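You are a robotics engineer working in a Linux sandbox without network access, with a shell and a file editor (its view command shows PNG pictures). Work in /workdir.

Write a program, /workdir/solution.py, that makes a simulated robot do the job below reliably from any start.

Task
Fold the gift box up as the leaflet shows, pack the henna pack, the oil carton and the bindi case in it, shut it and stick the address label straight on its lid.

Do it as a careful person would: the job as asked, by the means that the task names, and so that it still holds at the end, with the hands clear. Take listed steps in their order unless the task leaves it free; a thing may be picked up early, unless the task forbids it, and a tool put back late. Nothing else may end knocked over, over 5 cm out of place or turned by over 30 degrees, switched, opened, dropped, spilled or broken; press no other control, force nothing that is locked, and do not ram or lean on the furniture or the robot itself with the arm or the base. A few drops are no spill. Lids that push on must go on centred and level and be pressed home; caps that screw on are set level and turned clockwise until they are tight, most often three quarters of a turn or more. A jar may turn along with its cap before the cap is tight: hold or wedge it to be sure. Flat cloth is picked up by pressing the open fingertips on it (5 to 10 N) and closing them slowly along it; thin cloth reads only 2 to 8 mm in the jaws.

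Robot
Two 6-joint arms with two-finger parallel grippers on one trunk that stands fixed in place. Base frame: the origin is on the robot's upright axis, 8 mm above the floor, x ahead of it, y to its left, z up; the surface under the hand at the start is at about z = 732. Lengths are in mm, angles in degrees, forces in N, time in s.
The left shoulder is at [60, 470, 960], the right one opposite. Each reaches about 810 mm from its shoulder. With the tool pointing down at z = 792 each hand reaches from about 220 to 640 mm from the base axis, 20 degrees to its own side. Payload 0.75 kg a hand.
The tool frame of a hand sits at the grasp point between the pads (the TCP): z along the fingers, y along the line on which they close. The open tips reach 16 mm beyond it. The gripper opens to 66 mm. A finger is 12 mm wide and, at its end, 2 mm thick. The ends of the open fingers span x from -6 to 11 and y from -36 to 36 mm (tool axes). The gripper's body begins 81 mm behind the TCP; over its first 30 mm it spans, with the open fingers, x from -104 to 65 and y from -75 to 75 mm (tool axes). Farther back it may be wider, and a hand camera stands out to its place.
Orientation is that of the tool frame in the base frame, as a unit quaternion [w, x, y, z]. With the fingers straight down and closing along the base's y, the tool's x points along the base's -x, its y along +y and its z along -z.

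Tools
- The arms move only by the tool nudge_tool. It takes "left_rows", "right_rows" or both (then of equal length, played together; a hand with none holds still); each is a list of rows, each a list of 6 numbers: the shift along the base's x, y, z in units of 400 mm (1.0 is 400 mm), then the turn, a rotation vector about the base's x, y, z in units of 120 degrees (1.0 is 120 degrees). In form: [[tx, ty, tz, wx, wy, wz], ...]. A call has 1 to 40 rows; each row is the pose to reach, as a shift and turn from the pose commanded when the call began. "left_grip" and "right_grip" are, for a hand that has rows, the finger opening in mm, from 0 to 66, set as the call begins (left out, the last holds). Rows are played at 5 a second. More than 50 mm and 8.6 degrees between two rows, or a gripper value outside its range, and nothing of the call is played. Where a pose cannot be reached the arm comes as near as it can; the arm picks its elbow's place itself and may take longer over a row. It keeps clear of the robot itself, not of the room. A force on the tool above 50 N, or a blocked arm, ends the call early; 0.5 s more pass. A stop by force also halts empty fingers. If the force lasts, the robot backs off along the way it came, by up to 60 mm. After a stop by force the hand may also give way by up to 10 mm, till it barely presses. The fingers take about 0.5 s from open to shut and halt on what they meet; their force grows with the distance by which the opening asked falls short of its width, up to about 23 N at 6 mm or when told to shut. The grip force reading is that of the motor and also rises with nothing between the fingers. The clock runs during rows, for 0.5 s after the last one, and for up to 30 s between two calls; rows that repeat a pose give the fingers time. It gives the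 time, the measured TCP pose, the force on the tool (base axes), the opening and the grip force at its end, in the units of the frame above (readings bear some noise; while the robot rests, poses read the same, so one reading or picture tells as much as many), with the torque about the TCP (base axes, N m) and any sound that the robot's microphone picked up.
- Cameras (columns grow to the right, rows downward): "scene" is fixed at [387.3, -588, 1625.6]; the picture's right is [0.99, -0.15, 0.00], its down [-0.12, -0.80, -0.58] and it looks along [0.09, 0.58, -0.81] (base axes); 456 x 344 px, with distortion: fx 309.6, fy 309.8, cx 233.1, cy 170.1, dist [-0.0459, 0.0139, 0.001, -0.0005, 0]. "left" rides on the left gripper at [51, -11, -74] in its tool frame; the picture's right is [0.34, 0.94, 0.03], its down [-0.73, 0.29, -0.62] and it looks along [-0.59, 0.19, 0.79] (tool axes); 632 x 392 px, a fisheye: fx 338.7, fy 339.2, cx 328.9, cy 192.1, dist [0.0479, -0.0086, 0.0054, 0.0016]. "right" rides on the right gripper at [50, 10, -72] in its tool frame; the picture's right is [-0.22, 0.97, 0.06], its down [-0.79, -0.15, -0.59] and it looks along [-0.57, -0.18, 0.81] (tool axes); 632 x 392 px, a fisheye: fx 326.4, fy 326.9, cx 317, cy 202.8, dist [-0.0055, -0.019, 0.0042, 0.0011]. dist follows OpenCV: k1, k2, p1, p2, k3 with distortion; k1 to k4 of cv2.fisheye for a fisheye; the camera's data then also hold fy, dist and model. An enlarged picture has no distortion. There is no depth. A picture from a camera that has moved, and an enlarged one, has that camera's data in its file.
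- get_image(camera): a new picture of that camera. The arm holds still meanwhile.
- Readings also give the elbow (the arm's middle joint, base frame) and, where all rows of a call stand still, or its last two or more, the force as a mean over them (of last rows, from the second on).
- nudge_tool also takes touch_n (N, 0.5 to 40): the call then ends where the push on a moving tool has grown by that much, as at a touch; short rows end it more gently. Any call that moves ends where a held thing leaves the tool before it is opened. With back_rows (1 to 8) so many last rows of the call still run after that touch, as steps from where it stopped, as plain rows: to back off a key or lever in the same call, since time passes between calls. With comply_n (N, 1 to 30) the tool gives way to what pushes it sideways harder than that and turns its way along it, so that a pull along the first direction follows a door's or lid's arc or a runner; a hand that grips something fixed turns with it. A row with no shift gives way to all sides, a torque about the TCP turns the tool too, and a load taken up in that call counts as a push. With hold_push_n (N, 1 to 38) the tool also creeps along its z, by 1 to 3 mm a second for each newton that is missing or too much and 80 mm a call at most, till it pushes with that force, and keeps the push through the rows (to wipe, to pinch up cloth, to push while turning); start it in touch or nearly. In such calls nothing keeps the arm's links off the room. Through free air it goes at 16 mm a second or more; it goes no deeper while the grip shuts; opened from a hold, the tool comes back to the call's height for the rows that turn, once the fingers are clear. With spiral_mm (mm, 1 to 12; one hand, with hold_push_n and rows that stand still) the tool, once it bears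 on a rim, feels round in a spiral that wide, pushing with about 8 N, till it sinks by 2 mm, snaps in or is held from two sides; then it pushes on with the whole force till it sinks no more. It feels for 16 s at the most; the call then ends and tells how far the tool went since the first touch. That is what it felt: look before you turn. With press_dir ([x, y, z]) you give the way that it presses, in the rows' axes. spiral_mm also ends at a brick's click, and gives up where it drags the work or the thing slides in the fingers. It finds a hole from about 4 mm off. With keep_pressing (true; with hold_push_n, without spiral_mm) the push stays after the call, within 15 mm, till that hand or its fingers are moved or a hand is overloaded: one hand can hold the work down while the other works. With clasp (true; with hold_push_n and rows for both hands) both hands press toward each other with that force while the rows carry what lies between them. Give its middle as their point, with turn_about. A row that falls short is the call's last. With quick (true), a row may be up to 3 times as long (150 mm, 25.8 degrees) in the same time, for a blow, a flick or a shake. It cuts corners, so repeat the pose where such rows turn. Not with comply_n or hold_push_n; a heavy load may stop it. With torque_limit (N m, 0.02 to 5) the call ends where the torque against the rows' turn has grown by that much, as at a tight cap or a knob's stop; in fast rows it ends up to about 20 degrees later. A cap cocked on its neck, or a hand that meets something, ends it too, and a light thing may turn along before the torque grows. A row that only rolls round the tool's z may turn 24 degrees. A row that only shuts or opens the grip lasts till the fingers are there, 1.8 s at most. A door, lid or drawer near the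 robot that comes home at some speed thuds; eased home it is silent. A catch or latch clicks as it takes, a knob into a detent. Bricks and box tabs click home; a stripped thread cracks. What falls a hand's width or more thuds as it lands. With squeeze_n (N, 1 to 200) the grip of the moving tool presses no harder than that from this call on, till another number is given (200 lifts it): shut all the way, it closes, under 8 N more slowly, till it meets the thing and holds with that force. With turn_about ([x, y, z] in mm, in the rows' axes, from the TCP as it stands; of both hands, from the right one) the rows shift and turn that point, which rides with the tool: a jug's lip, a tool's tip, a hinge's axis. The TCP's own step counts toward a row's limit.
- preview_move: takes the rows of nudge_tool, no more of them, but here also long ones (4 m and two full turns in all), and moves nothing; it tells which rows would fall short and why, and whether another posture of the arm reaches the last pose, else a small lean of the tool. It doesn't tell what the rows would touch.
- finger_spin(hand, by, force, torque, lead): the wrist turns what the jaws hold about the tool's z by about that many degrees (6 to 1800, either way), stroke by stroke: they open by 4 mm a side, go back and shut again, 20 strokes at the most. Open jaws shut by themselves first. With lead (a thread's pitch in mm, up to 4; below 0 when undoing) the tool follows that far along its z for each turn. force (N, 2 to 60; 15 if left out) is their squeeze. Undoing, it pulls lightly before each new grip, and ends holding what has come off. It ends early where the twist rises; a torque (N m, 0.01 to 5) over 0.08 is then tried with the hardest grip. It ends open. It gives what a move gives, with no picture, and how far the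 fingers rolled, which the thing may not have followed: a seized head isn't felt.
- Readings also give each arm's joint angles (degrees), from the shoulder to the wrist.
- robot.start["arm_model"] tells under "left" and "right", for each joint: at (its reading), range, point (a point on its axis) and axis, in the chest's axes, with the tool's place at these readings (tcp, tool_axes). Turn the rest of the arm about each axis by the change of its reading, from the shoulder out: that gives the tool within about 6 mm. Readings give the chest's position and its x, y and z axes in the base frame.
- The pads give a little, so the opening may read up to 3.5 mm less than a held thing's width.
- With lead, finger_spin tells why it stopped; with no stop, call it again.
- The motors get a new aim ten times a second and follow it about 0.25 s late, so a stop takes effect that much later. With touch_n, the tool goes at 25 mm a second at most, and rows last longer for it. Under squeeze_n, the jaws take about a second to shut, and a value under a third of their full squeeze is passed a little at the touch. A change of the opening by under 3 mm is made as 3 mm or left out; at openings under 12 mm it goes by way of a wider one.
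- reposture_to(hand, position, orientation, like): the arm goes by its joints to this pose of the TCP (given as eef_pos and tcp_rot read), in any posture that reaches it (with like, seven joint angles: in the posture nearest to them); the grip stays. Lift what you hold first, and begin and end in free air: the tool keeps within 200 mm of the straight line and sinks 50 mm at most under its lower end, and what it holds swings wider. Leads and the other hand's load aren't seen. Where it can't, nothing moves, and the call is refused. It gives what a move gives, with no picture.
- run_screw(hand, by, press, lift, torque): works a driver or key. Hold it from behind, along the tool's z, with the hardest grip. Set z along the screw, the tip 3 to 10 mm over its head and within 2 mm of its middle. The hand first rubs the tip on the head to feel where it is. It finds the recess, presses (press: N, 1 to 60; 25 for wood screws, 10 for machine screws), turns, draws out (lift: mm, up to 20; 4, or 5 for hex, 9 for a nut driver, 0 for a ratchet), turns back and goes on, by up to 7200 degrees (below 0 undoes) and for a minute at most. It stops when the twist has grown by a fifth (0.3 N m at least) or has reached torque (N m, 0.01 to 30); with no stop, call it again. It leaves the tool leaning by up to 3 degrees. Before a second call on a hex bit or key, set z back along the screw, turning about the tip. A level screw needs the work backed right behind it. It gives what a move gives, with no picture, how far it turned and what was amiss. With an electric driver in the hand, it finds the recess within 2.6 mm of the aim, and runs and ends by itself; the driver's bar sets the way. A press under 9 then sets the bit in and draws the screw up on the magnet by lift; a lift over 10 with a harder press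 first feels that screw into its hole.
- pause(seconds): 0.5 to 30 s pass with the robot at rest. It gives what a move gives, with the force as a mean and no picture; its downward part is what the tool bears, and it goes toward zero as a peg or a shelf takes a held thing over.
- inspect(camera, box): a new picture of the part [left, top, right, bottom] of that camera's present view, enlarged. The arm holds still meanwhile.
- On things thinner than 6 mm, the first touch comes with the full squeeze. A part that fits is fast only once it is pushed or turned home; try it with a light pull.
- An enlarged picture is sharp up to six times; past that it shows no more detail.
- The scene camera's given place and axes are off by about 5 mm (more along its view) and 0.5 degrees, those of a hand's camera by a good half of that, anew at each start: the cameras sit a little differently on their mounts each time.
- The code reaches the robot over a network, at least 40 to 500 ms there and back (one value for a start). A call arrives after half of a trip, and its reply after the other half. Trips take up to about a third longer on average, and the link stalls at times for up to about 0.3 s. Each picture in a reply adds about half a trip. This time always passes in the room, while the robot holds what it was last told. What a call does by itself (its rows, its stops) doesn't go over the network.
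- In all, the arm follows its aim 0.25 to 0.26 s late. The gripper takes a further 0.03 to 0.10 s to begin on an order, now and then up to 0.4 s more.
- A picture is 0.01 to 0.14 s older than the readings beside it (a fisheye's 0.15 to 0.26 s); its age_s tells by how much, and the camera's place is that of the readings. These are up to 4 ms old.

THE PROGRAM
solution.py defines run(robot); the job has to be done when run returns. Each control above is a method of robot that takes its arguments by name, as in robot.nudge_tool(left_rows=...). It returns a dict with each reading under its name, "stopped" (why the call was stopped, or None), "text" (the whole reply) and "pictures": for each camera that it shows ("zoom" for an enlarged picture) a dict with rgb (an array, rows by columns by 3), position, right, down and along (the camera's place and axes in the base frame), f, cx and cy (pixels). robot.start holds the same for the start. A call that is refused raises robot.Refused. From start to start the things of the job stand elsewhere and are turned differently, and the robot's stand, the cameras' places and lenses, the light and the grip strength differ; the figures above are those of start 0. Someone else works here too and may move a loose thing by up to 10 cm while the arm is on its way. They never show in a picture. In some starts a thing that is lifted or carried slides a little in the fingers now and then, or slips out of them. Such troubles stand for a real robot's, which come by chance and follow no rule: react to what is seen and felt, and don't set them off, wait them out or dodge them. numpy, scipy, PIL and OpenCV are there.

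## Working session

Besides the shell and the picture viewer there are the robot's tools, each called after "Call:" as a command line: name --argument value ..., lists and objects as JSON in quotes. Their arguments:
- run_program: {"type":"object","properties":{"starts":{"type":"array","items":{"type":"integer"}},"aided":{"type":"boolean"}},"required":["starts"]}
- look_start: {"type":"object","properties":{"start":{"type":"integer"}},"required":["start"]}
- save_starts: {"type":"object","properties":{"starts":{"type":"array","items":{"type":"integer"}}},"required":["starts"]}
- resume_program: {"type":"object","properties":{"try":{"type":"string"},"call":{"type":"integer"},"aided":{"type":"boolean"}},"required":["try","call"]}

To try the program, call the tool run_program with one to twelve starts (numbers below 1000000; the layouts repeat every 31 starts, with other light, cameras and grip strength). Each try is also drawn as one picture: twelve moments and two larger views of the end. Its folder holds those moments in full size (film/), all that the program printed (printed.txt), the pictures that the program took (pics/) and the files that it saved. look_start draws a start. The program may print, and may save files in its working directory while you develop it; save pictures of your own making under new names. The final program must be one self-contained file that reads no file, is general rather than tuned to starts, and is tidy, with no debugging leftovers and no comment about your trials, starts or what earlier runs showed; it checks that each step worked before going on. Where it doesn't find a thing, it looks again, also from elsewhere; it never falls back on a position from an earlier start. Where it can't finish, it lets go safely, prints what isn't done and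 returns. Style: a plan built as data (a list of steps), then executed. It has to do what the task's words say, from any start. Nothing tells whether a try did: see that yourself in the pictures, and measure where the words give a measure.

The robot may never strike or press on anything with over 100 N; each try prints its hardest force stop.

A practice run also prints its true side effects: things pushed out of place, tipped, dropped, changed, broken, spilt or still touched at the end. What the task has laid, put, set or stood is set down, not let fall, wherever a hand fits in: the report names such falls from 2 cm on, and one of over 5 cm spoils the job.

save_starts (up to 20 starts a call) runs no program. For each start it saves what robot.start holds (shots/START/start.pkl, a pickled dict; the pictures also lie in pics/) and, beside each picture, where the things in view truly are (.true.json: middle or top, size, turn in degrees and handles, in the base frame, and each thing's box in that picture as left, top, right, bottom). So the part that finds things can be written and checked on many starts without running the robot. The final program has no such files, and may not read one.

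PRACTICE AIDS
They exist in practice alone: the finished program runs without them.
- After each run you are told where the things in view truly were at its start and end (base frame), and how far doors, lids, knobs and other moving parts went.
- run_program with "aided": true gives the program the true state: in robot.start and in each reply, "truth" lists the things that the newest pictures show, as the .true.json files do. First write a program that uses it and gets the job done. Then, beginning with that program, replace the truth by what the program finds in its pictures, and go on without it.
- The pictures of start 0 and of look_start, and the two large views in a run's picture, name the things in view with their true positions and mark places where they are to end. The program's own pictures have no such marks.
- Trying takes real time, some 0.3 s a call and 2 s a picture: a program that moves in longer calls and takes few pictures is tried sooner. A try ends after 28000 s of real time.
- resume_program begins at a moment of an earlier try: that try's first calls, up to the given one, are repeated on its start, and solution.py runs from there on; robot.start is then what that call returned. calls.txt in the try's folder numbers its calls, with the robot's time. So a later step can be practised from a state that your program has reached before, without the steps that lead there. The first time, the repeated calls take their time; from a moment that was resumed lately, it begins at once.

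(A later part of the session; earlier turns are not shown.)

Call:
run_program --starts '[154,158,138,159,160,161,162,163,164,165,166,167]' --aided true

```text
start 154: the program ran to its end; ended at 1673 s after 756 calls; force stops 0; side effects: none; picture: runs/138_start154/film.png
truly, at the start (base frame, mm): gift box middle [366.0, -70.0, 751.0], turned -100.0 degrees; henna pack middle [472.0, 287.0, 766.0], turned 14.0 degrees; gift box inside top [370.0, -71.0, 752.0], turned -100.0 degrees; oil carton middle [442.0, 353.0, 768.0], turned -123.0 degrees; bindi case middle [399.0, 449.0, 766.0], turned -83.0 degrees; address label middle [446.0, -357.0, 824.0], turned -70.0 degrees; gift box front wall middle [290.0, -57.0, 751.0], turned to 0.0 degrees (shut 90.0, open 0.0); gift box left front ear middle [309.0, 49.0, 751.0], turned to -0.0 degrees (shut 90.0, open 0.0); gift box right front ear middle [273.0, -163.0, 751.0], turned to -0.0 degrees (shut 90.0, open 0.0); gift box left outer wall middle [386.0, 43.0, 751.0], turned to -0.0 degrees (shut 90.0, open 0.0); gift board middle [434.0, 364.0, 753.0], turned -164.0 degrees; gift box right outer wall middle [347.0, -183.0, 751.0], turned to -0.0 degrees (shut 90.0, open 0.0); gift box left wall top middle [391.0, 73.0, 751.0], turned to -0.0 degrees (shut 90.0, open 0.0); gift box left inner wall middle [396.0, 101.0, 751.0], turned to -0.0 degrees (shut 90.0, open 0.0); gift box back wall middle [443.0, -83.0, 751.0], turned to -0.0 degrees (shut 90.0, open 0.0); gift box right wall top middle [342.0, -213.0, 751.0], turned to -0.0 degrees (shut 90.0, open 0.0)
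truly, at the end (base frame, mm): address label middle [382.0, 1.0, 803.0], turned -92.0 degrees; gift board middle [434.0, 364.0, 753.0], turned -164.0 degrees; label feeder middle [487.0, -342.0, 787.0], turned -70.0 degrees; gift box left wall top middle [383.0, 87.0, 804.0], turned to 92.4 degrees (shut 90.0, open 0.0); gift box right wall top middle [379.0, -83.0, 803.0], turned to 94.6 degrees (shut 90.0, open 0.0); gift box left outer wall middle [383.0, 90.0, 777.0], turned to 89.5 degrees (shut 90.0, open 0.0); gift box left front ear middle [354.0, 88.0, 776.0], turned to 89.4 degrees (shut 90.0, open 0.0); gift box right outer wall middle [379.0, -87.0, 777.0], turned to 89.5 degrees (shut 90.0, open 0.0); gift box left inner wall middle [383.0, 83.0, 778.0], turned to 86.9 degrees (shut 90.0, open 0.0); gift box left lid wing middle [384.0, 79.0, 782.0], turned to 88.8 degrees (shut 90.0, open 0.0); gift box right inner wall middle [379.0, -80.0, 777.0], turned to 84.6 degrees (shut 90.0, open 0.0); gift box right lid wing middle [380.0, -76.0, 782.0], turned to 88.8 degrees (shut 90.0, open 0.0); gift box lid middle [382.0, 2.0, 801.0], turned to 91.5 degrees (shut 90.0, open 0.0); gift box front wall middle [329.0, 3.0, 777.0], turned to 89.3 degrees (shut 90.0, open 0.0); gift box tuck flap middle [332.0, 3.0, 776.0], turned to 88.0 degrees (shut 90.0, open 0.0)
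truly, parts that move: gift box front wall turns from 90 (shut) to 0 (open) degrees: 0 at the start, 0 to 135.8 on the way, 89.3 at the end; gift box left front ear turns from 90 (shut) to 0 (open) degrees: -0 at the start, -2.6 to 161.1 on the way, 89.4 at the end; gift box right front ear turns from 90 (shut) to 0 (open) degrees: -0 at the start, -2.6 to 159.7 on the way, 89.4 at the end; gift box left outer wall turns from 90 (shut) to 0 (open) degrees: -0 at the start, -0.1 to 90.5 on the way, 89.5 at the end; gift box right outer wall turns from 90 (shut) to 0 (open) degrees: -0 at the start, -0 to 91.7 on the way, 89.5 at the end; gift box left wall top turns from 90 (shut) to 0 (open) degrees: -0 at the start, -0.6 to 98.9 on the way, 92.4 at the end; gift box left inner wall turns from 90 (shut) to 0 (open) degrees: -0 at the start, -0 to 110.7 on the way, 86.9 at the end; gift box back wall turns from 90 (shut) to 0 (open) degrees: -0 at the start, -0 to 111.2 on the way, 91.2 at the end
OK

start 158: the program ran to its end; ended at 1763 s after 802 calls; force stops 0; side effects: none; picture: runs/138_start158/film.png
truly, at the start (base frame, mm): gift box middle [294.0, -52.0, 746.0], turned -97.0 degrees; henna pack middle [625.0, 145.0, 761.0], turned -146.0 degrees; gift box inside top [298.0, -52.0, 748.0], turned -97.0 degrees; oil carton middle [584.0, 219.0, 764.0], turned 1.0 degrees; bindi case middle [530.0, 274.0, 760.0], turned -108.0 degrees; address label middle [296.0, -378.0, 820.0], turned -118.0 degrees; gift box left inner wall middle [314.0, 121.0, 746.0], turned to -0.0 degrees (shut 90.0, open 0.0); gift box left wall top middle [311.0, 92.0, 746.0], turned to -0.0 degrees (shut 90.0, open 0.0); gift box right outer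 wall middle [281.0, -166.0, 746.0], turned to -0.0 degrees (shut 90.0, open 0.0); gift box left outer wall middle [308.0, 62.0, 746.0], turned to -0.0 degrees (shut 90.0, open 0.0); gift box right front ear middle [206.0, -150.0, 746.0], turned to -0.0 degrees (shut 90.0, open 0.0); gift box right wall top middle [277.0, -196.0, 746.0], turned to -0.0 degrees (shut 90.0, open 0.0); gift box left back ear middle [383.0, 46.0, 746.0], turned to 0.0 degrees (shut 90.0, open 0.0); gift box front wall middle [217.0, -43.0, 746.0], turned to 0.0 degrees (shut 90.0, open 0.0); gift box right inner wall middle [274.0, -225.0, 746.0], turned to -0.0 degrees (shut 90.0, open 0.0); gift box right back ear middle [358.0, -167.0, 746.0], turned to 0.0 degrees (shut 90.0, open 0.0)
truly, at the end (base frame, mm): address label middle [389.0, -9.0, 799.0], turned -95.0 degrees; label feeder middle [335.0, -399.0, 782.0], turned -118.0 degrees; gift box right wall top middle [383.0, -95.0, 800.0], turned to 84.1 degrees (shut 90.0, open 0.0); gift box right outer wall middle [383.0, -98.0, 773.0], turned to 89.5 degrees (shut 90.0, open 0.0); gift box left wall top middle [395.0, 75.0, 799.0], turned to 94.4 degrees (shut 90.0, open 0.0); gift box right inner wall middle [383.0, -91.0, 774.0], turned to 95.1 degrees (shut 90.0, open 0.0); gift box right lid wing middle [384.0, -87.0, 778.0], turned to 88.8 degrees (shut 90.0, open 0.0); gift box left outer wall middle [395.0, 78.0, 773.0], turned to 89.5 degrees (shut 90.0, open 0.0); gift box left inner wall middle [395.0, 71.0, 773.0], turned to 84.8 degrees (shut 90.0, open 0.0); gift board middle [580.0, 205.0, 749.0], turned -151.0 degrees; gift box lid middle [389.0, -10.0, 797.0], turned to 91.5 degrees (shut 90.0, open 0.0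); gift box front wall middle [337.0, -6.0, 772.0], turned to 89.3 degrees (shut 90.0, open 0.0); gift box tuck flap middle [340.0, -6.0, 772.0], turned to 88.0 degrees (shut 90.0, open 0.0)
truly, parts that move: gift box left inner wall turns from 90 (shut) to 0 (open) degrees: -0 at the start, -0 to 110.9 on the way, 84.8 at the end; gift box left wall top turns from 90 (shut) to 0 (open) degrees: -0 at the start, -0.6 to 98.5 on the way, 94.4 at the end; gift box right outer wall turns from 90 (shut) to 0 (open) degrees: -0 at the start, -0 to 90.9 on the way, 89.5 at the end; gift box left outer wall turns from 90 (shut) to 0 (open) degrees: -0 at the start, -0.1 to 90.5 on the way, 89.5 at the end; gift box right front ear turns from 90 (shut) to 0 (open) degrees: -0 at the start, -7.4 to 156.4 on the way, 89.4 at the end; gift box right wall top turns from 90 (shut) to 0 (open) degrees: -0 at the start, -0 to 95.4 on the way, 84.1 at the end; gift box left back ear turns from 90 (shut) to 0 (open) degrees: 0 at the start, -5.2 to 151.3 on the way, 89.4 at the end; gift box front wall turns from 90 (shut) to 0 (open) degrees: 0 at the start, 0 to 138.2 on the way, 89.3 at the end
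OK

start 138: the program ran to its end; ended at 2040 s after 794 calls; force stops 0; side effects: bk bindis broken; picture: runs/138_start138/film.png
truly, at the start (base frame, mm): gift box middle [341.0, -29.0, 750.0], turned -71.0 degrees; henna pack middle [282.0, 467.0, 766.0], turned 71.0 degrees; gift box inside top [345.0, -28.0, 752.0], turned -71.0 degrees; oil carton middle [354.0, 431.0, 768.0], turned -33.0 degrees; bindi case middle [417.0, 366.0, 764.0], turned -45.0 degrees; address label middle [436.0, -293.0, 824.0], turned -54.0 degrees; gift box back wall middle [415.0, -4.0, 750.0], turned to -0.0 degrees (shut 90.0, open 0.0); gift box left outer wall middle [304.0, 80.0, 750.0], turned to -0.0 degrees (shut 90.0, open 0.0); gift box left back ear middle [379.0, 97.0, 750.0], turned to 0.0 degrees (shut 90.0, open 0.0); gift box front wall middle [267.0, -54.0, 750.0], turned to 0.0 degrees (shut 90.0, open 0.0); gift box left wall top middle [294.0, 108.0, 750.0], turned to -0.0 degrees (shut 90.0, open 0.0); gift box left front ear middle [234.0, 48.0, 750.0], turned to -0.0 degrees (shut 90.0, open 0.0); gift box lid middle [487.0, 21.0, 750.0], turned to -0.0 degrees (shut 90.0, open 0.0); gift box right outer wall middle [378.0, -138.0, 750.0], turned to -0.0 degrees (shut 90.0, open 0.0); gift box right back ear middle [448.0, -106.0, 750.0], turned to 0.0 degrees (shut 90.0, open 0.0); gift box left inner wall middle [285.0, 135.0, 750.0], turned to -0.0 degrees (shut 90.0, open 0.0)
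truly, at the end (base frame, mm): gift box middle [403.0, 28.0, 750.0], turned -93.0 degrees; address label middle [405.0, 27.0, 803.0], turned -92.0 degrees; gift board middle [358.0, 420.0, 753.0], turned 58.0 degrees; label feeder middle [472.0, -267.0, 786.0], turned -54.0 degrees; gift box left wall top middle [408.0, 113.0, 804.0], turned to 85.4 degrees (shut 90.0, open 0.0); gift box left outer wall middle [408.0, 117.0, 777.0], turned to 89.5 degrees (shut 90.0, open 0.0); gift box left inner wall middle [408.0, 110.0, 778.0], turned to 93.8 degrees (shut 90.0, open 0.0); gift box left lid wing middle [408.0, 106.0, 782.0], turned to 88.8 degrees (shut 90.0, open 0.0); gift box right wall top middle [399.0, -57.0, 803.0], turned to 92.5 degrees (shut 90.0, open 0.0); gift box right outer wall middle [399.0, -60.0, 777.0], turned to 89.5 degrees (shut 90.0, open 0.0); gift box right inner wall middle [399.0, -53.0, 777.0], turned to 86.8 degrees (shut 90.0, open 0.0); gift box right lid wing middle [400.0, -49.0, 782.0], turned to 89.1 degrees (shut 90.0, open 0.0); gift box lid middle [404.0, 28.0, 801.0], turned to 91.5 degrees (shut 90.0, open 0.0); gift box front wall middle [352.0, 31.0, 777.0], turned to 89.3 degrees (shut 90.0, open 0.0); gift box tuck flap middle [355.0, 31.0, 776.0], turned to 88.0 degrees (shut 90.0, open 0.0); gift box back wall middle [454.0, 26.0, 777.0], turned to 91.2 degrees (shut 90.0, open 0.0)
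truly, parts that move: gift box back wall turns from 90 (shut) to 0 (open) degrees: -0 at the start, -0 to 109.1 on the way, 91.2 at the end; gift box left outer wall turns from 90 (shut) to 0 (open) degrees: -0 at the start, -0 to 90.5 on the way, 89.5 at the end; gift box left back ear turns from 90 (shut) to 0 (open) degrees: 0 at the start, -1 to 153 on the way, 89.4 at the end; gift box front wall turns from 90 (shut) to 0 (open) degrees: 0 at the start, 0 to 136.5 on the way, 89.3 at the end; gift box left wall top turns from 90 (shut) to 0 (open) degrees: -0 at the start, -0 to 99.3 on the way, 85.4 at the end; gift box left front ear turns from 90 (shut) to 0 (open) degrees: -0 at the start, -3.9 to 155.8 on the way, 89.4 at the end; gift box lid turns from 90 (shut) to 0 (open) degrees: -0 at the start, -6 to 91.5 on the way, 91.5 at the end; gift box right outer wall turns from 90 (shut) to 0 (open) degrees: -0 at the start, -0.1 to 91.3 on the way, 89.5 at the end
Trouble at 'pack the bindi case': something is in the bindi case's way.
OK

start 159: the program ran to its end; ended at 2085 s after 926 calls; force stops 0; side effects: none; picture: runs/138_start159/film.png
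truly, at the start (base frame, mm): gift box middle [319.0, -152.0, 733.0], turned -83.0 degrees; henna pack middle [439.0, 193.0, 747.0], turned -153.0 degrees; gift box inside top [323.0, -152.0, 734.0], turned -83.0 degrees; oil carton middle [421.0, 252.0, 751.0], turned 56.0 degrees; bindi case middle [354.0, 344.0, 746.0], turned -85.0 degrees; address label middle [396.0, -400.0, 806.0], turned -120.0 degrees; gift box back wall middle [396.0, -143.0, 733.0], turned to -0.0 degrees (shut 90.0, open 0.0); gift box right back ear middle [407.0, -250.0, 733.0], turned to 0.0 degrees (shut 90.0, open 0.0); gift box right outer wall middle [332.0, -267.0, 733.0], turned to -0.0 degrees (shut 90.0, open 0.0); gift box right wall top middle [335.0, -296.0, 733.0], turned to -0.0 degrees (shut 90.0, open 0.0); gift box lid middle [472.0, -134.0, 733.0], turned to -0.0 degrees (shut 90.0, open 0.0); gift box right lid wing middle [484.0, -230.0, 733.0], turned to 0.0 degrees (shut 90.0, open 0.0); gift box front wall middle [241.0, -161.0, 733.0], turned to 0.0 degrees (shut 90.0, open 0.0); gift box right inner wall middle [339.0, -325.0, 733.0], turned to -0.0 degrees (shut 90.0, open 0.0); gift box right front ear middle [255.0, -268.0, 733.0], turned to -0.0 degrees (shut 90.0, open 0.0); gift box left back ear middle [382.0, -37.0, 733.0], turned to 0.0 degrees (shut 90.0, open 0.0)
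truly, at the end (base frame, mm): address label middle [370.0, -7.0, 785.0], turned -87.0 degrees; label feeder middle [434.0, -422.0, 769.0], turned -120.0 degrees; gift board middle [403.0, 267.0, 735.0], turned -155.0 degrees; gift box right wall top middle [374.0, -90.0, 785.0], turned to 93.3 degrees (shut 90.0, open 0.0); gift box right front ear middle [345.0, -91.0, 758.0], turned to 89.4 degrees (shut 90.0, open 0.0); gift box left wall top middle [366.0, 80.0, 786.0], turned to 86.4 degrees (shut 90.0, open 0.0); gift box right outer wall middle [374.0, -93.0, 759.0], turned to 89.5 degrees (shut 90.0, open 0.0); gift box right inner wall middle [374.0, -86.0, 760.0], turned to 85.9 degrees (shut 90.0, open 0.0); gift box right lid wing middle [375.0, -82.0, 764.0], turned to 88.8 degrees (shut 90.0, open 0.0); gift box left outer wall middle [366.0, 84.0, 759.0], turned to 89.5 degrees (shut 90.0, open 0.0); gift box left inner wall middle [366.0, 76.0, 760.0], turned to 92.8 degrees (shut 90.0, open 0.0); gift box left lid wing middle [367.0, 72.0, 764.0], turned to 88.8 degrees (shut 90.0, open 0.0); gift box lid middle [371.0, -5.0, 783.0], turned to 91.5 degrees (shut 90.0, open 0.0); gift box front wall middle [318.0, -7.0, 759.0], turned to 89.3 degrees (shut 90.0, open 0.0); gift box tuck flap middle [321.0, -7.0, 758.0], turned to 88.0 degrees (shut 90.0, open 0.0)
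truly, parts that move: gift box back wall turns from 90 (shut) to 0 (open) degrees: -0 at the start, -0 to 108.6 on the way, 91.2 at the end; gift box right back ear turns from 90 (shut) to 0 (open) degrees: 0 at the start, -1.1 to 153.3 on the way, 89.4 at the end; gift box right outer wall turns from 90 (shut) to 0 (open) degrees: -0 at the start, -0 to 91.8 on the way, 89.5 at the end; gift box right wall top turns from 90 (shut) to 0 (open) degrees: -0 at the start, -0.1 to 99.1 on the way, 93.3 at the end; gift box lid turns from 90 (shut) to 0 (open) degrees: -0 at the start, -4.1 to 91.5 on the way, 91.5 at the end; gift box right lid wing turns from 90 (shut) to 0 (open) degrees: 0 at the start, -0.7 to 146.4 on the way, 88.8 at the end; gift box front wall turns from 90 (shut) to 0 (open) degrees: 0 at the start, 0 to 137.5 on the way, 89.3 at the end; gift box right inner wall turns from 90 (shut) to 0 (open) degrees: -0 at the start, -0 to 111.4 on the way, 85.9 at the end
Trouble at 'find the flat box': too few pictures show the flat box.
Trouble at 'pack the henna pack': the henna pack slipped out of the fingers.
Trouble at 'pack the oil carton': the oil carton slipped out of the fingers.
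Trouble at 'pack the oil carton': the oil carton slipped out of the fingers.
OK

start 160: the program ran to its end; ended at 1520 s after 705 calls; force stops 0; side effects: none; picture: runs/138_start160/film.png
truly, at the start (base frame, mm): gift box middle [305.0, -57.0, 740.0], turned -98.0 degrees; henna pack middle [422.0, 180.0, 755.0], turned -22.0 degrees; gift box inside top [309.0, -58.0, 741.0], turned -98.0 degrees; oil carton middle [404.0, 274.0, 757.0], turned 109.0 degrees; bindi case middle [434.0, 352.0, 754.0], turned 36.0 degrees; address label middle [322.0, -452.0, 813.0], turned -86.0 degrees; gift box front wall middle [228.0, -46.0, 740.0], turned to 0.0 degrees (shut 90.0, open 0.0); gift box right outer wall middle [289.0, -171.0, 740.0], turned to -0.0 degrees (shut 90.0, open 0.0); gift box back wall middle [383.0, -68.0, 740.0], turned to -0.0 degrees (shut 90.0, open 0.0); gift box right front ear middle [214.0, -152.0, 740.0], turned to -0.0 degrees (shut 90.0, open 0.0); gift box left inner wall middle [330.0, 115.0, 740.0], turned to -0.0 degrees (shut 90.0, open 0.0); gift box left wall top middle [326.0, 86.0, 740.0], turned to -0.0 degrees (shut 90.0, open 0.0); gift box right wall top middle [285.0, -200.0, 740.0], turned to -0.0 degrees (shut 90.0, open 0.0); gift box right back ear middle [366.0, -174.0, 740.0], turned to 0.0 degrees (shut 90.0, open 0.0); gift box left outer wall middle [322.0, 57.0, 740.0], turned to -0.0 degrees (shut 90.0, open 0.0); gift box left front ear middle [245.0, 60.0, 740.0], turned to -0.0 degrees (shut 90.0, open 0.0)
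truly, at the end (base frame, mm): address label middle [382.0, -10.0, 792.0], turned -89.0 degrees; label feeder middle [366.0, -449.0, 776.0], turned -86.0 degrees; gift board middle [418.0, 267.0, 742.0], turned 170.0 degrees; gift box right wall top middle [383.0, -93.0, 793.0], turned to 83.8 degrees (shut 90.0, open 0.0); gift box left wall top middle [380.0, 78.0, 792.0], turned to 94.8 degrees (shut 90.0, open 0.0); gift box right outer wall middle [383.0, -96.0, 766.0], turned to 89.5 degrees (shut 90.0, open 0.0); gift box right inner wall middle [383.0, -89.0, 768.0], turned to 95.4 degrees (shut 90.0, open 0.0); gift box right lid wing middle [383.0, -85.0, 771.0], turned to 89.7 degrees (shut 90.0, open 0.0); gift box left outer wall middle [380.0, 81.0, 766.0], turned to 89.5 degrees (shut 90.0, open 0.0); gift box left inner wall middle [380.0, 74.0, 766.0], turned to 84.4 degrees (shut 90.0, open 0.0); gift box lid middle [382.0, -8.0, 790.0], turned to 91.5 degrees (shut 90.0, open 0.0); gift box front wall middle [329.0, -9.0, 766.0], turned to 89.3 degrees (shut 90.0, open 0.0); gift box tuck flap middle [332.0, -8.0, 765.0], turned to 88.0 degrees (shut 90.0, open 0.0)
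truly, parts that move: gift box front wall turns from 90 (shut) to 0 (open) degrees: 0 at the start, 0 to 136.7 on the way, 89.3 at the end; gift box right outer wall turns from 90 (shut) to 0 (open) degrees: -0 at the start, -0 to 91.2 on the way, 89.5 at the end; gift box back wall turns from 90 (shut) to 0 (open) degrees: -0 at the start, -0 to 111.7 on the way, 91.2 at the end; gift box right front ear turns from 90 (shut) to 0 (open) degrees: -0 at the start, -4.3 to 158.5 on the way, 89.4 at the end; gift box left inner wall turns from 90 (shut) to 0 (open) degrees: -0 at the start, -0 to 109.6 on the way, 84.4 at the end; gift box left wall top turns from 90 (shut) to 0 (open) degrees: -0 at the start, -0.5 to 98.5 on the way, 94.8 at the end; gift box right wall top turns from 90 (shut) to 0 (open) degrees: -0 at the start, -0 to 99.2 on the way, 83.8 at the end; gift box right back ear turns from 90 (shut) to 0 (open) degrees: 0 at the start, -1 to 148.9 on the way, 89.4 at the end
OK

start 161: the program ran to its end; ended at 52 s after 33 calls; force stops 0; side effects: none; picture: runs/138_start161/film.png
truly, at the start (base frame, mm): gift box middle [293.0, -26.0, 736.0], turned -83.0 degrees; henna pack middle [431.0, 285.0, 751.0], turned 56.0 degrees; gift box inside top [297.0, -26.0, 737.0], turned -83.0 degrees; oil carton middle [380.0, 329.0, 753.0], turned 7.0 degrees; bindi case middle [370.0, 414.0, 752.0], turned 83.0 degrees; address label middle [292.0, -371.0, 810.0], turned -116.0 degrees; gift board middle [390.0, 351.0, 739.0], turned -149.0 degrees; gift box front wall middle [216.0, -36.0, 736.0], turned to 0.0 degrees (shut 90.0, open 0.0); gift box left inner wall middle [272.0, 146.0, 736.0], turned to -0.0 degrees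 (shut 90.0, open 0.0); gift box back wall middle [371.0, -17.0, 736.0], turned to -0.0 degrees (shut 90.0, open 0.0); gift box right outer wall middle [307.0, -140.0, 736.0], turned to -0.0 degrees (shut 90.0, open 0.0); gift box right front ear middle [230.0, -142.0, 736.0], turned to -0.0 degrees (shut 90.0, open 0.0); gift box left back ear middle [356.0, 90.0, 736.0], turned to 0.0 degrees (shut 90.0, open 0.0); gift box left outer wall middle [279.0, 88.0, 736.0], turned to -0.0 degrees (shut 90.0, open 0.0); gift box left lid wing middle [435.0, 88.0, 736.0], turned to 0.0 degrees (shut 90.0, open 0.0); gift box left wall top middle [275.0, 118.0, 736.0], turned to -0.0 degrees (shut 90.0, open 0.0)
truly, at the end (base frame, mm): gift box middle [293.0, -26.0, 736.0], turned -83.0 degrees; henna pack middle [431.0, 285.0, 751.0], turned 56.0 degrees; gift box inside top [297.0, -26.0, 737.0], turned -83.0 degrees; oil carton middle [380.0, 329.0, 753.0], turned 7.0 degrees; bindi case middle [370.0, 414.0, 752.0], turned 83.0 degrees; address label middle [292.0, -371.0, 810.0], turned -116.0 degrees; label feeder middle [331.0, -390.0, 772.0], turned -116.0 degrees; gift box left back ear middle [356.0, 90.0, 736.0], turned to 0.0 degrees (shut 90.0, open 0.0); gift box left lid wing middle [435.0, 88.0, 736.0], turned to 0.0 degrees (shut 90.0, open 0.0); gift box back wall middle [371.0, -17.0, 736.0], turned to -0.0 degrees (shut 90.0, open 0.0); gift box lid middle [446.0, -7.0, 736.0], turned to -0.0 degrees (shut 90.0, open 0.0); gift box left outer wall middle [279.0, 88.0, 736.0], turned to -0.0 degrees (shut 90.0, open 0.0); gift box left wall top middle [275.0, 118.0, 736.0], turned to -0.0 degrees (shut 90.0, open 0.0); gift box left inner wall middle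 [272.0, 146.0, 736.0], turned to -0.0 degrees (shut 90.0, open 0.0); gift box tuck flap middle [519.0, 2.0, 736.0], turned to -0.0 degrees (shut 90.0, open 0.0); gift box left front ear middle [204.0, 71.0, 736.0], turned to -0.0 degrees (shut 90.0, open 0.0)
truly, parts that move: gift box front wall turns from 90 (shut) to 0 (open) degrees: 0 at the start, 0 to 0 on the way, 0 at the end; gift box left inner wall turns from 90 (shut) to 0 (open) degrees: -0 at the start, -0 to -0 on the way, -0 at the end; gift box back wall turns from 90 (shut) to 0 (open) degrees: -0 at the start, -0 to -0 on the way, -0 at the end; gift box right outer wall turns from 90 (shut) to 0 (open) degrees: -0 at the start, -0 to -0 on the way, -0 at the end; gift box right front ear turns from 90 (shut) to 0 (open) degrees: -0 at the start, -0 to -0 on the way, -0 at the end; gift box left back ear turns from 90 (shut) to 0 (open) degrees: 0 at the start, 0 to 0 on the way, 0 at the end; gift box left outer wall turns from 90 (shut) to 0 (open) degrees: -0 at the start, -0 to -0 on the way, -0 at the end; gift box left lid wing turns from 90 (shut) to 0 (open) degrees: 0 at the start, 0 to 0 on the way, 0 at the end
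Trouble at 'find the flat box': the flat box is nowhere to be seen.
Trouble at 'find the flat box': the flat box is nowhere to be seen.
Trouble at 'find the flat box': the flat box is nowhere to be seen.
FAILED 0 its check failed

start 162: the program ran to its end; ended at 1631 s after 710 calls; force stops 0; side effects: none; picture: runs/138_start162/film.png
truly, at the start (base frame, mm): gift box middle [372.0, -31.0, 738.0], turned -73.0 degrees; henna pack middle [600.0, 404.0, 753.0], turned 4.0 degrees; gift box inside top [376.0, -30.0, 739.0], turned -73.0 degrees; oil carton middle [557.0, 333.0, 755.0], turned -29.0 degrees; bindi case middle [582.0, 258.0, 752.0], turned 45.0 degrees; address label middle [297.0, -369.0, 811.0], turned -123.0 degrees; gift box left inner wall middle [321.0, 135.0, 738.0], turned to -0.0 degrees (shut 90.0, open 0.0); gift board middle [583.0, 331.0, 740.0], turned -14.0 degrees; gift box left back ear middle [414.0, 94.0, 738.0], turned to 0.0 degrees (shut 90.0, open 0.0); gift box left lid wing middle [492.0, 106.0, 738.0], turned to 0.0 degrees (shut 90.0, open 0.0); gift box left wall top middle [329.0, 107.0, 738.0], turned to -0.0 degrees (shut 90.0, open 0.0); gift box left outer wall middle [338.0, 79.0, 738.0], turned to -0.0 degrees (shut 90.0, open 0.0); gift box front wall middle [298.0, -54.0, 738.0], turned to 0.0 degrees (shut 90.0, open 0.0); gift box right front ear middle [330.0, -156.0, 738.0], turned to -0.0 degrees (shut 90.0, open 0.0); gift box left front ear middle [267.0, 48.0, 738.0], turned to -0.0 degrees (shut 90.0, open 0.0); gift box right outer wall middle [406.0, -141.0, 738.0], turned to -0.0 degrees (shut 90.0, open 0.0)
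truly, at the end (base frame, mm): gift box middle [397.0, 18.0, 738.0], turned -85.0 degrees; address label middle [399.0, 16.0, 790.0], turned -85.0 degrees; label feeder middle [334.0, -393.0, 774.0], turned -123.0 degrees; gift box left wall top middle [389.0, 102.0, 790.0], turned to 93.4 degrees (shut 90.0, open 0.0); gift board middle [583.0, 331.0, 740.0], turned -14.0 degrees; gift box left outer wall middle [389.0, 106.0, 764.0], turned to 89.5 degrees (shut 90.0, open 0.0); gift box left lid wing middle [391.0, 95.0, 769.0], turned to 88.8 degrees (shut 90.0, open 0.0); gift box left inner wall middle [390.0, 99.0, 765.0], turned to 85.8 degrees (shut 90.0, open 0.0); gift box right wall top middle [405.0, -67.0, 791.0], turned to 88.2 degrees (shut 90.0, open 0.0); gift box right outer wall middle [406.0, -71.0, 764.0], turned to 89.5 degrees (shut 90.0, open 0.0); gift box right inner wall middle [405.0, -63.0, 765.0], turned to 91.0 degrees (shut 90.0, open 0.0); gift box right lid wing middle [405.0, -59.0, 769.0], turned to 88.8 degrees (shut 90.0, open 0.0); gift box lid middle [398.0, 18.0, 788.0], turned to 91.5 degrees (shut 90.0, open 0.0); gift box front wall middle [346.0, 13.0, 764.0], turned to 89.3 degrees (shut 90.0, open 0.0); gift box tuck flap middle [349.0, 13.0, 763.0], turned to 88.0 degrees (shut 90.0, open 0.0)
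truly, parts that move: gift box left inner wall turns from 90 (shut) to 0 (open) degrees: -0 at the start, -0 to 113 on the way, 85.8 at the end; gift box left back ear turns from 90 (shut) to 0 (open) degrees: 0 at the start, -1.1 to 156.3 on the way, 89.4 at the end; gift box left lid wing turns from 90 (shut) to 0 (open) degrees: 0 at the start, -0.1 to 149.1 on the way, 88.8 at the end; gift box left wall top turns from 90 (shut) to 0 (open) degrees: -0 at the start, -0 to 99.2 on the way, 93.4 at the end; gift box left outer wall turns from 90 (shut) to 0 (open) degrees: -0 at the start, -0 to 90.5 on the way, 89.5 at the end; gift box front wall turns from 90 (shut) to 0 (open) degrees: 0 at the start, 0 to 137.4 on the way, 89.3 at the end; gift box right front ear turns from 90 (shut) to 0 (open) degrees: -0 at the start, -5.7 to 162.6 on the way, 89.4 at the end; gift box left front ear turns from 90 (shut) to 0 (open) degrees: -0 at the start, -5.7 to 154.4 on the way, 89.4 at the end
OK

start 163: the program ran to its end; ended at 1527 s after 720 calls; force stops 0; side effects: bk bindis broken; picture: runs/138_start163/film.png
truly, at the start (base frame, mm): gift box middle [335.0, 2.0, 751.0], turned -88.0 degrees; henna pack middle [397.0, 277.0, 766.0], turned -52.0 degrees; gift box inside top [339.0, 2.0, 752.0], turned -88.0 degrees; oil carton middle [489.0, 335.0, 768.0], turned 27.0 degrees; bindi case middle [554.0, 380.0, 765.0], turned 37.0 degrees; address label middle [341.0, -351.0, 825.0], turned -93.0 degrees; gift board middle [484.0, 343.0, 753.0], turned 132.0 degrees; gift box right outer wall middle [339.0, -113.0, 751.0], turned to -0.0 degrees (shut 90.0, open 0.0); gift box right back ear middle [415.0, -103.0, 751.0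], turned to 0.0 degrees (shut 90.0, open 0.0); gift box back wall middle [413.0, 4.0, 751.0], turned to -0.0 degrees (shut 90.0, open 0.0); gift box right wall top middle [340.0, -143.0, 751.0], turned to -0.0 degrees (shut 90.0, open 0.0); gift box right front ear middle [262.0, -108.0, 751.0], turned to -0.0 degrees (shut 90.0, open 0.0); gift box front wall middle [257.0, -1.0, 751.0], turned to 0.0 degrees (shut 90.0, open 0.0); gift box right inner wall middle [341.0, -172.0, 751.0], turned to -0.0 degrees (shut 90.0, open 0.0); gift box right lid wing middle [493.0, -90.0, 751.0], turned to 0.0 degrees (shut 90.0, open 0.0); gift box lid middle [489.0, 7.0, 751.0], turned to -0.0 degrees (shut 90.0, open 0.0)
truly, at the end (base frame, mm): gift box middle [374.0, 21.0, 751.0], turned -85.0 degrees; address label middle [376.0, 19.0, 803.0], turned -85.0 degrees; label feeder middle [385.0, -353.0, 787.0], turned -93.0 degrees; gift board middle [484.0, 343.0, 753.0], turned 132.0 degrees; gift box left wall top middle [366.0, 106.0, 804.0], turned to 83.0 degrees (shut 90.0, open 0.0); gift box left outer wall middle [366.0, 109.0, 778.0], turned to 89.5 degrees (shut 90.0, open 0.0); gift box left inner wall middle [366.0, 102.0, 779.0], turned to 96.2 degrees (shut 90.0, open 0.0); gift box left lid wing middle [368.0, 98.0, 782.0], turned to 89.3 degrees (shut 90.0, open 0.0); gift box right wall top middle [381.0, -64.0, 804.0], turned to 94.8 degrees (shut 90.0, open 0.0); gift box right outer wall middle [382.0, -67.0, 778.0], turned to 89.5 degrees (shut 90.0, open 0.0); gift box right inner wall middle [381.0, -60.0, 778.0], turned to 84.4 degrees (shut 90.0, open 0.0); gift box right lid wing middle [381.0, -56.0, 782.0], turned to 88.8 degrees (shut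 90.0, open 0.0); gift box lid middle [374.0, 21.0, 802.0], turned to 91.5 degrees (shut 90.0, open 0.0); gift box front wall middle [322.0, 16.0, 777.0], turned to 89.3 degrees (shut 90.0, open 0.0); gift box tuck flap middle [325.0, 16.0, 776.0], turned to 88.0 degrees (shut 90.0, open 0.0); gift box back wall middle [425.0, 25.0, 778.0], turned to 91.2 degrees (shut 90.0, open 0.0)
truly, parts that move: gift box right outer wall turns from 90 (shut) to 0 (open) degrees: -0 at the start, -0.9 to 91.7 on the way, 89.5 at the end; gift box right back ear turns from 90 (shut) to 0 (open) degrees: 0 at the start, -5.6 to 150.7 on the way, 89.4 at the end; gift box back wall turns from 90 (shut) to 0 (open) degrees: -0 at the start, -0 to 108.3 on the way, 91.2 at the end; gift box right wall top turns from 90 (shut) to 0 (open) degrees: -0 at the start, -0.6 to 99 on the way, 94.8 at the end; gift box right front ear turns from 90 (shut) to 0 (open) degrees: -0 at the start, -5.4 to 162.5 on the way, 89.4 at the end; gift box front wall turns from 90 (shut) to 0 (open) degrees: 0 at the start, 0 to 137.2 on the way, 89.3 at the end; gift box right inner wall turns from 90 (shut) to 0 (open) degrees: -0 at the start, -0.1 to 111 on the way, 84.4 at the end; gift box right lid wing turns from 90 (shut) to 0 (open) degrees: 0 at the start, -14.2 to 148.1 on the way, 88.8 at the end
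OK

start 164: the program ran to its end; ended at 1754 s after 715 calls; force stops 0; side effects: none; picture: runs/138_start164/film.png
truly, at the start (base frame, mm): gift box middle [356.0, 79.0, 750.0], turned -119.0 degrees; henna pack middle [260.0, 308.0, 765.0], turned -14.0 degrees; gift box inside top [360.0, 77.0, 752.0], turned -119.0 degrees; oil carton middle [314.0, 393.0, 767.0], turned -103.0 degrees; bindi case middle [326.0, 472.0, 764.0], turned -25.0 degrees; address label middle [417.0, -300.0, 824.0], turned -65.0 degrees; gift box right front ear middle [238.0, 22.0, 750.0], turned to -0.0 degrees (shut 90.0, open 0.0); gift box right outer wall middle [301.0, -22.0, 750.0], turned to -0.0 degrees (shut 90.0, open 0.0); gift box right wall top middle [287.0, -48.0, 750.0], turned to -0.0 degrees (shut 90.0, open 0.0); gift box front wall middle [288.0, 116.0, 750.0], turned to 0.0 degrees (shut 90.0, open 0.0); gift box right inner wall middle [273.0, -73.0, 750.0], turned to 0.0 degrees (shut 90.0, open 0.0); gift box right back ear middle [372.0, -52.0, 750.0], turned to 0.0 degrees (shut 90.0, open 0.0); gift box back wall middle [425.0, 42.0, 750.0], turned to -0.0 degrees (shut 90.0, open 0.0); gift box left front ear middle [340.0, 210.0, 750.0], turned to -0.0 degrees (shut 90.0, open 0.0); gift box right lid wing middle [447.0, -80.0, 750.0], turned to 0.0 degrees (shut 90.0, open 0.0); gift box left outer wall middle [411.0, 180.0, 750.0], turned to -0.0 degrees (shut 90.0, open 0.0)
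truly, at the end (base frame, mm): gift box middle [371.0, -1.0, 750.0], turned -90.0 degrees; gift box inside top [375.0, -1.0, 752.0], turned -90.0 degrees; address label middle [373.0, -2.0, 803.0], turned -90.0 degrees; gift board middle [287.0, 398.0, 752.0], turned 172.0 degrees; label feeder middle [457.0, -281.0, 786.0], turned -65.0 degrees; gift box right wall top middle [371.0, -87.0, 803.0], turned to 88.6 degrees (shut 90.0, open 0.0); gift box left wall top middle [370.0, 84.0, 803.0], turned to 94.8 degrees (shut 90.0, open 0.0); gift box right outer wall middle [371.0, -90.0, 777.0], turned to 89.5 degrees (shut 90.0, open 0.0); gift box right inner wall middle [371.0, -83.0, 778.0], turned to 90.6 degrees (shut 90.0, open 0.0); gift box right lid wing middle [372.0, -79.0, 782.0], turned to 88.8 degrees (shut 90.0, open 0.0); gift box left outer wall middle [370.0, 87.0, 777.0], turned to 89.5 degrees (shut 90.0, open 0.0); gift box left inner wall middle [370.0, 80.0, 777.0], turned to 84.4 degrees (shut 90.0, open 0.0); gift box left lid wing middle [371.0, 76.0, 782.0], turned to 88.8 degrees (shut 90.0, open 0.0); gift box lid middle [371.0, -1.0, 801.0], turned to 91.5 degrees (shut 90.0, open 0.0); gift box front wall middle [319.0, -2.0, 776.0], turned to 89.3 degrees (shut 90.0, open 0.0); gift box tuck flap middle [322.0, -2.0, 776.0], turned to 88.0 degrees (shut 90.0, open 0.0)
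truly, parts that move: gift box right front ear turns from 90 (shut) to 0 (open) degrees: -0 at the start, -3.6 to 158.5 on the way, 89.4 at the end; gift box right outer wall turns from 90 (shut) to 0 (open) degrees: -0 at the start, -0 to 91.2 on the way, 89.5 at the end; gift box right wall top turns from 90 (shut) to 0 (open) degrees: -0 at the start, -0.5 to 98.5 on the way, 88.6 at the end; gift box front wall turns from 90 (shut) to 0 (open) degrees: 0 at the start, 0 to 136.3 on the way, 89.3 at the end; gift box right inner wall turns from 90 (shut) to 0 (open) degrees: 0 at the start, 0 to 112.4 on the way, 90.6 at the end; gift box right back ear turns from 90 (shut) to 0 (open) degrees: 0 at the start, -5.2 to 150.6 on the way, 89.4 at the end; gift box back wall turns from 90 (shut) to 0 (open) degrees: -0 at the start, -0 to 111.1 on the way, 91.2 at the end; gift box left front ear turns from 90 (shut) to 0 (open) degrees: -0 at the start, -3.6 to 163.4 on the way, 89.4 at the end
OK

start 165: the program ran to its end; ended at 1731 s after 783 calls; force stops 0; side effects: none; picture: runs/138_start165/film.png
truly, at the start (base frame, mm): gift box middle [300.0, -40.0, 746.0], turned -97.0 degrees; henna pack middle [500.0, 186.0, 762.0], turned -12.0 degrees; gift box inside top [304.0, -41.0, 748.0], turned -97.0 degrees; oil carton middle [502.0, 261.0, 764.0], turned -129.0 degrees; bindi case middle [542.0, 363.0, 761.0], turned 74.0 degrees; address label middle [340.0, -368.0, 820.0], turned -106.0 degrees; gift board middle [522.0, 283.0, 749.0], turned 163.0 degrees; gift box front wall middle [223.0, -31.0, 746.0], turned to 0.0 degrees (shut 90.0, open 0.0); gift box back wall middle [378.0, -49.0, 746.0], turned to -0.0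 degrees (shut 90.0, open 0.0); gift box right outer wall middle [287.0, -154.0, 746.0], turned to -0.0 degrees (shut 90.0, open 0.0); gift box right front ear middle [212.0, -138.0, 746.0], turned to -0.0 degrees (shut 90.0, open 0.0); gift box left outer wall middle [313.0, 74.0, 746.0], turned to -0.0 degrees (shut 90.0, open 0.0); gift box right back ear middle [364.0, -156.0, 746.0], turned to 0.0 degrees (shut 90.0, open 0.0); gift box right wall top middle [284.0, -184.0, 746.0], turned to -0.0 degrees (shut 90.0, open 0.0); gift box left front ear middle [237.0, 75.0, 746.0], turned to -0.0 degrees (shut 90.0, open 0.0); gift box left inner wall middle [320.0, 132.0, 746.0], turned to -0.0 degrees (shut 90.0, open 0.0)
truly, at the end (base frame, mm): gift box middle [375.0, -3.0, 746.0], turned -91.0 degrees; address label middle [374.0, -6.0, 799.0], turned -91.0 degrees; label feeder middle [382.0, -380.0, 782.0], turned -106.0 degrees; gift board middle [522.0, 283.0, 749.0], turned 163.0 degrees; gift box right wall top middle [374.0, -89.0, 799.0], turned to 88.6 degrees (shut 90.0, open 0.0); gift box left wall top middle [376.0, 82.0, 799.0], turned to 94.9 degrees (shut 90.0, open 0.0); gift box right outer wall middle [374.0, -92.0, 773.0], turned to 89.5 degrees (shut 90.0, open 0.0); gift box right front ear middle [345.0, -88.0, 772.0], turned to 89.4 degrees (shut 90.0, open 0.0); gift box right inner wall middle [374.0, -85.0, 774.0], turned to 90.6 degrees (shut 90.0, open 0.0); gift box right lid wing middle [375.0, -81.0, 778.0], turned to 88.8 degrees (shut 90.0, open 0.0); gift box left outer wall middle [376.0, 85.0, 773.0], turned to 89.5 degrees (shut 90.0, open 0.0); gift box left inner wall middle [376.0, 78.0, 773.0], turned to 84.3 degrees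 (shut 90.0, open 0.0); gift box left lid wing middle [377.0, 74.0, 778.0], turned to 89.0 degrees (shut 90.0, open 0.0); gift box lid middle [376.0, -3.0, 797.0], turned to 91.5 degrees (shut 90.0, open 0.0); gift box front wall middle [323.0, -3.0, 772.0], turned to 89.3 degrees (shut 90.0, open 0.0); gift box tuck flap middle [326.0, -3.0, 772.0], turned to 88.0 degrees (shut 90.0, open 0.0)
truly, parts that move: gift box front wall turns from 90 (shut) to 0 (open) degrees: 0 at the start, 0 to 137.4 on the way, 89.3 at the end; gift box back wall turns from 90 (shut) to 0 (open) degrees: -0 at the start, -0 to 109.4 on the way, 91.2 at the end; gift box right outer wall turns from 90 (shut) to 0 (open) degrees: -0 at the start, -0 to 91.1 on the way, 89.5 at the end; gift box right front ear turns from 90 (shut) to 0 (open) degrees: -0 at the start, -5.7 to 155.8 on the way, 89.4 at the end; gift box left outer wall turns from 90 (shut) to 0 (open) degrees: -0 at the start, -0.9 to 90.5 on the way, 89.5 at the end; gift box right back ear turns from 90 (shut) to 0 (open) degrees: 0 at the start, -1.1 to 152.2 on the way, 89.4 at the end; gift box right wall top turns from 90 (shut) to 0 (open) degrees: -0 at the start, -0 to 98.1 on the way, 88.6 at the end; gift box left front ear turns from 90 (shut) to 0 (open) degrees: -0 at the start, -5.7 to 160.8 on the way, 89.4 at the end
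OK

start 166: the program ran to its end; ended at 1656 s after 714 calls; force stops 0; side effects: bk oil broken; picture: runs/138_start166/film.png
truly, at the start (base frame, mm): gift box middle [373.0, 26.0, 741.0], turned -101.0 degrees; henna pack middle [505.0, 242.0, 756.0], turned -20.0 degrees; gift box inside top [377.0, 25.0, 743.0], turned -101.0 degrees; oil carton middle [501.0, 334.0, 759.0], turned 65.0 degrees; bindi case middle [537.0, 418.0, 755.0], turned -166.0 degrees; address label middle [471.0, -363.0, 815.0], turned -122.0 degrees; gift board middle [514.0, 336.0, 744.0], turned 170.0 degrees; gift box right outer wall middle [351.0, -87.0, 741.0], turned to -0.0 degrees (shut 90.0, open 0.0); gift box right wall top middle [345.0, -116.0, 741.0], turned to -0.0 degrees (shut 90.0, open 0.0); gift box right front ear middle [277.0, -65.0, 741.0], turned to -0.0 degrees (shut 90.0, open 0.0); gift box right inner wall middle [339.0, -145.0, 741.0], turned to 0.0 degrees (shut 90.0, open 0.0); gift box right back ear middle [427.0, -94.0, 741.0], turned to 0.0 degrees (shut 90.0, open 0.0); gift box left inner wall middle [406.0, 196.0, 741.0], turned to -0.0 degrees (shut 90.0, open 0.0); gift box front wall middle [297.0, 41.0, 741.0], turned to 0.0 degrees (shut 90.0, open 0.0); gift box left wall top middle [401.0, 168.0, 741.0], turned to -0.0 degrees (shut 90.0, open 0.0); gift box back wall middle [450.0, 11.0, 741.0], turned to -0.0 degrees (shut 90.0, open 0.0)
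truly, at the end (base frame, mm): gift box middle [367.0, -3.0, 741.0], turned -92.0 degrees; address label middle [368.0, -5.0, 794.0], turned -93.0 degrees; label feeder middle [509.0, -387.0, 777.0], turned -122.0 degrees; gift board middle [514.0, 336.0, 744.0], turned 170.0 degrees; gift box right wall top middle [364.0, -88.0, 794.0], turned to 92.7 degrees (shut 90.0, open 0.0); gift box left wall top middle [371.0, 82.0, 794.0], turned to 94.7 degrees (shut 90.0, open 0.0); gift box right outer wall middle [364.0, -91.0, 768.0], turned to 89.5 degrees (shut 90.0, open 0.0); gift box left outer wall middle [371.0, 86.0, 768.0], turned to 89.5 degrees (shut 90.0, open 0.0); gift box right front ear middle [334.0, -87.0, 767.0], turned to 89.4 degrees (shut 90.0, open 0.0); gift box right inner wall middle [364.0, -84.0, 768.0], turned to 86.5 degrees (shut 90.0, open 0.0); gift box right lid wing middle [365.0, -80.0, 773.0], turned to 88.8 degrees (shut 90.0, open 0.0); gift box left inner wall middle [370.0, 78.0, 768.0], turned to 84.5 degrees (shut 90.0, open 0.0); gift box lid middle [368.0, -3.0, 792.0], turned to 91.5 degrees (shut 90.0, open 0.0)
truly, parts that move: gift box right outer wall turns from 90 (shut) to 0 (open) degrees: -0 at the start, -0.9 to 91.4 on the way, 89.5 at the end; gift box right wall top turns from 90 (shut) to 0 (open) degrees: -0 at the start, -0.1 to 98.8 on the way, 92.7 at the end; gift box right front ear turns from 90 (shut) to 0 (open) degrees: -0 at the start, -4.2 to 158.5 on the way, 89.4 at the end; gift box right inner wall turns from 90 (shut) to 0 (open) degrees: 0 at the start, -0.1 to 110.3 on the way, 86.5 at the end; gift box right back ear turns from 90 (shut) to 0 (open) degrees: 0 at the start, -1.1 to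 153.4 on the way, 89.4 at the end; gift box left inner wall turns from 90 (shut) to 0 (open) degrees: -0 at the start, -0 to 111.5 on the way, 84.5 at the end; gift box front wall turns from 90 (shut) to 0 (open) degrees: 0 at the start, 0 to 136.6 on the way, 89.3 at the end; gift box left wall top turns from 90 (shut) to 0 (open) degrees: -0 at the start, -0.6 to 98.7 on the way, 94.7 at the end
OK

start 167: the program ran to its end; ended at 1731 s after 771 calls; force stops 0; side effects: none; picture: runs/138_start167/film.png
truly, at the start (base frame, mm): gift box middle [324.0, -16.0, 744.0], turned -91.0 degrees; henna pack middle [565.0, 366.0, 758.0], turned 132.0 degrees; gift box inside top [328.0, -16.0, 745.0], turned -91.0 degrees; oil carton middle [484.0, 341.0, 762.0], turned -70.0 degrees; bindi case middle [451.0, 245.0, 758.0], turned -143.0 degrees; address label middle [367.0, -391.0, 818.0], turned -120.0 degrees; gift box front wall middle [246.0, -15.0, 744.0], turned to 0.0 degrees (shut 90.0, open 0.0); gift box right front ear middle [246.0, -122.0, 744.0], turned to -0.0 degrees (shut 90.0, open 0.0); gift box right outer wall middle [322.0, -131.0, 744.0], turned to -0.0 degrees (shut 90.0, open 0.0); gift box right wall top middle [322.0, -160.0, 744.0], turned to -0.0 degrees (shut 90.0, open 0.0); gift box left inner wall middle [326.0, 158.0, 744.0], turned to -0.0 degrees (shut 90.0, open 0.0); gift box back wall middle [402.0, -17.0, 744.0], turned to -0.0 degrees (shut 90.0, open 0.0); gift box left wall top middle [326.0, 129.0, 744.0], turned to -0.0 degrees (shut 90.0, open 0.0); gift box right back ear middle [399.0, -124.0, 744.0], turned to 0.0 degrees (shut 90.0, open 0.0); gift box right inner wall middle [321.0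, -189.0, 744.0], turned to -0.0 degrees (shut 90.0, open 0.0); gift box left outer wall middle [325.0, 99.0, 744.0], turned to -0.0 degrees (shut 90.0, open 0.0)
truly, at the end (base frame, mm): address label middle [376.0, 21.0, 796.0], turned -92.0 degrees; label feeder middle [405.0, -413.0, 780.0], turned -120.0 degrees; gift board middle [501.0, 317.0, 746.0], turned -43.0 degrees; gift box left wall top middle [378.0, 108.0, 797.0], turned to 81.2 degrees (shut 90.0, open 0.0); gift box left outer wall middle [378.0, 111.0, 771.0], turned to 89.5 degrees (shut 90.0, open 0.0); gift box left inner wall middle [377.0, 104.0, 772.0], turned to 97.9 degrees (shut 90.0, open 0.0); gift box right wall top middle [373.0, -63.0, 797.0], turned to 94.9 degrees (shut 90.0, open 0.0); gift box right outer wall middle [373.0, -66.0, 771.0], turned to 89.5 degrees (shut 90.0, open 0.0); gift box right front ear middle [344.0, -62.0, 769.0], turned to 89.4 degrees (shut 90.0, open 0.0); gift box right inner wall middle [373.0, -59.0, 771.0], turned to 84.3 degrees (shut 90.0, open 0.0); gift box right lid wing middle [374.0, -55.0, 775.0], turned to 88.8 degrees (shut 90.0, open 0.0); gift box lid middle [376.0, 23.0, 795.0], turned to 91.5 degrees (shut 90.0, open 0.0); gift box front wall middle [324.0, 24.0, 770.0], turned to 89.3 degrees (shut 90.0, open 0.0); gift box tuck flap middle [327.0, 24.0, 769.0], turned to 88.0 degrees (shut 90.0, open 0.0); gift box back wall middle [426.0, 21.0, 771.0], turned to 91.2 degrees (shut 90.0, open 0.0)
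truly, parts that move: gift box front wall turns from 90 (shut) to 0 (open) degrees: 0 at the start, 0 to 137 on the way, 89.3 at the end; gift box right front ear turns from 90 (shut) to 0 (open) degrees: -0 at the start, -4.8 to 160.7 on the way, 89.4 at the end; gift box right outer wall turns from 90 (shut) to 0 (open) degrees: -0 at the start, -0 to 91.5 on the way, 89.5 at the end; gift box right wall top turns from 90 (shut) to 0 (open) degrees: -0 at the start, -0.1 to 98.3 on the way, 94.9 at the end; gift box left inner wall turns from 90 (shut) to 0 (open) degrees: -0 at the start, -0 to 109.6 on the way, 97.9 at the end; gift box back wall turns from 90 (shut) to 0 (open) degrees: -0 at the start, -0 to 108.6 on the way, 91.2 at the end; gift box left wall top turns from 90 (shut) to 0 (open) degrees: -0 at the start, -0.5 to 98.7 on the way, 81.2 at the end; gift box right back ear turns from 90 (shut) to 0 (open) degrees: 0 at the start, -1.1 to 149.6 on the way, 89.4 at the end
OK
```

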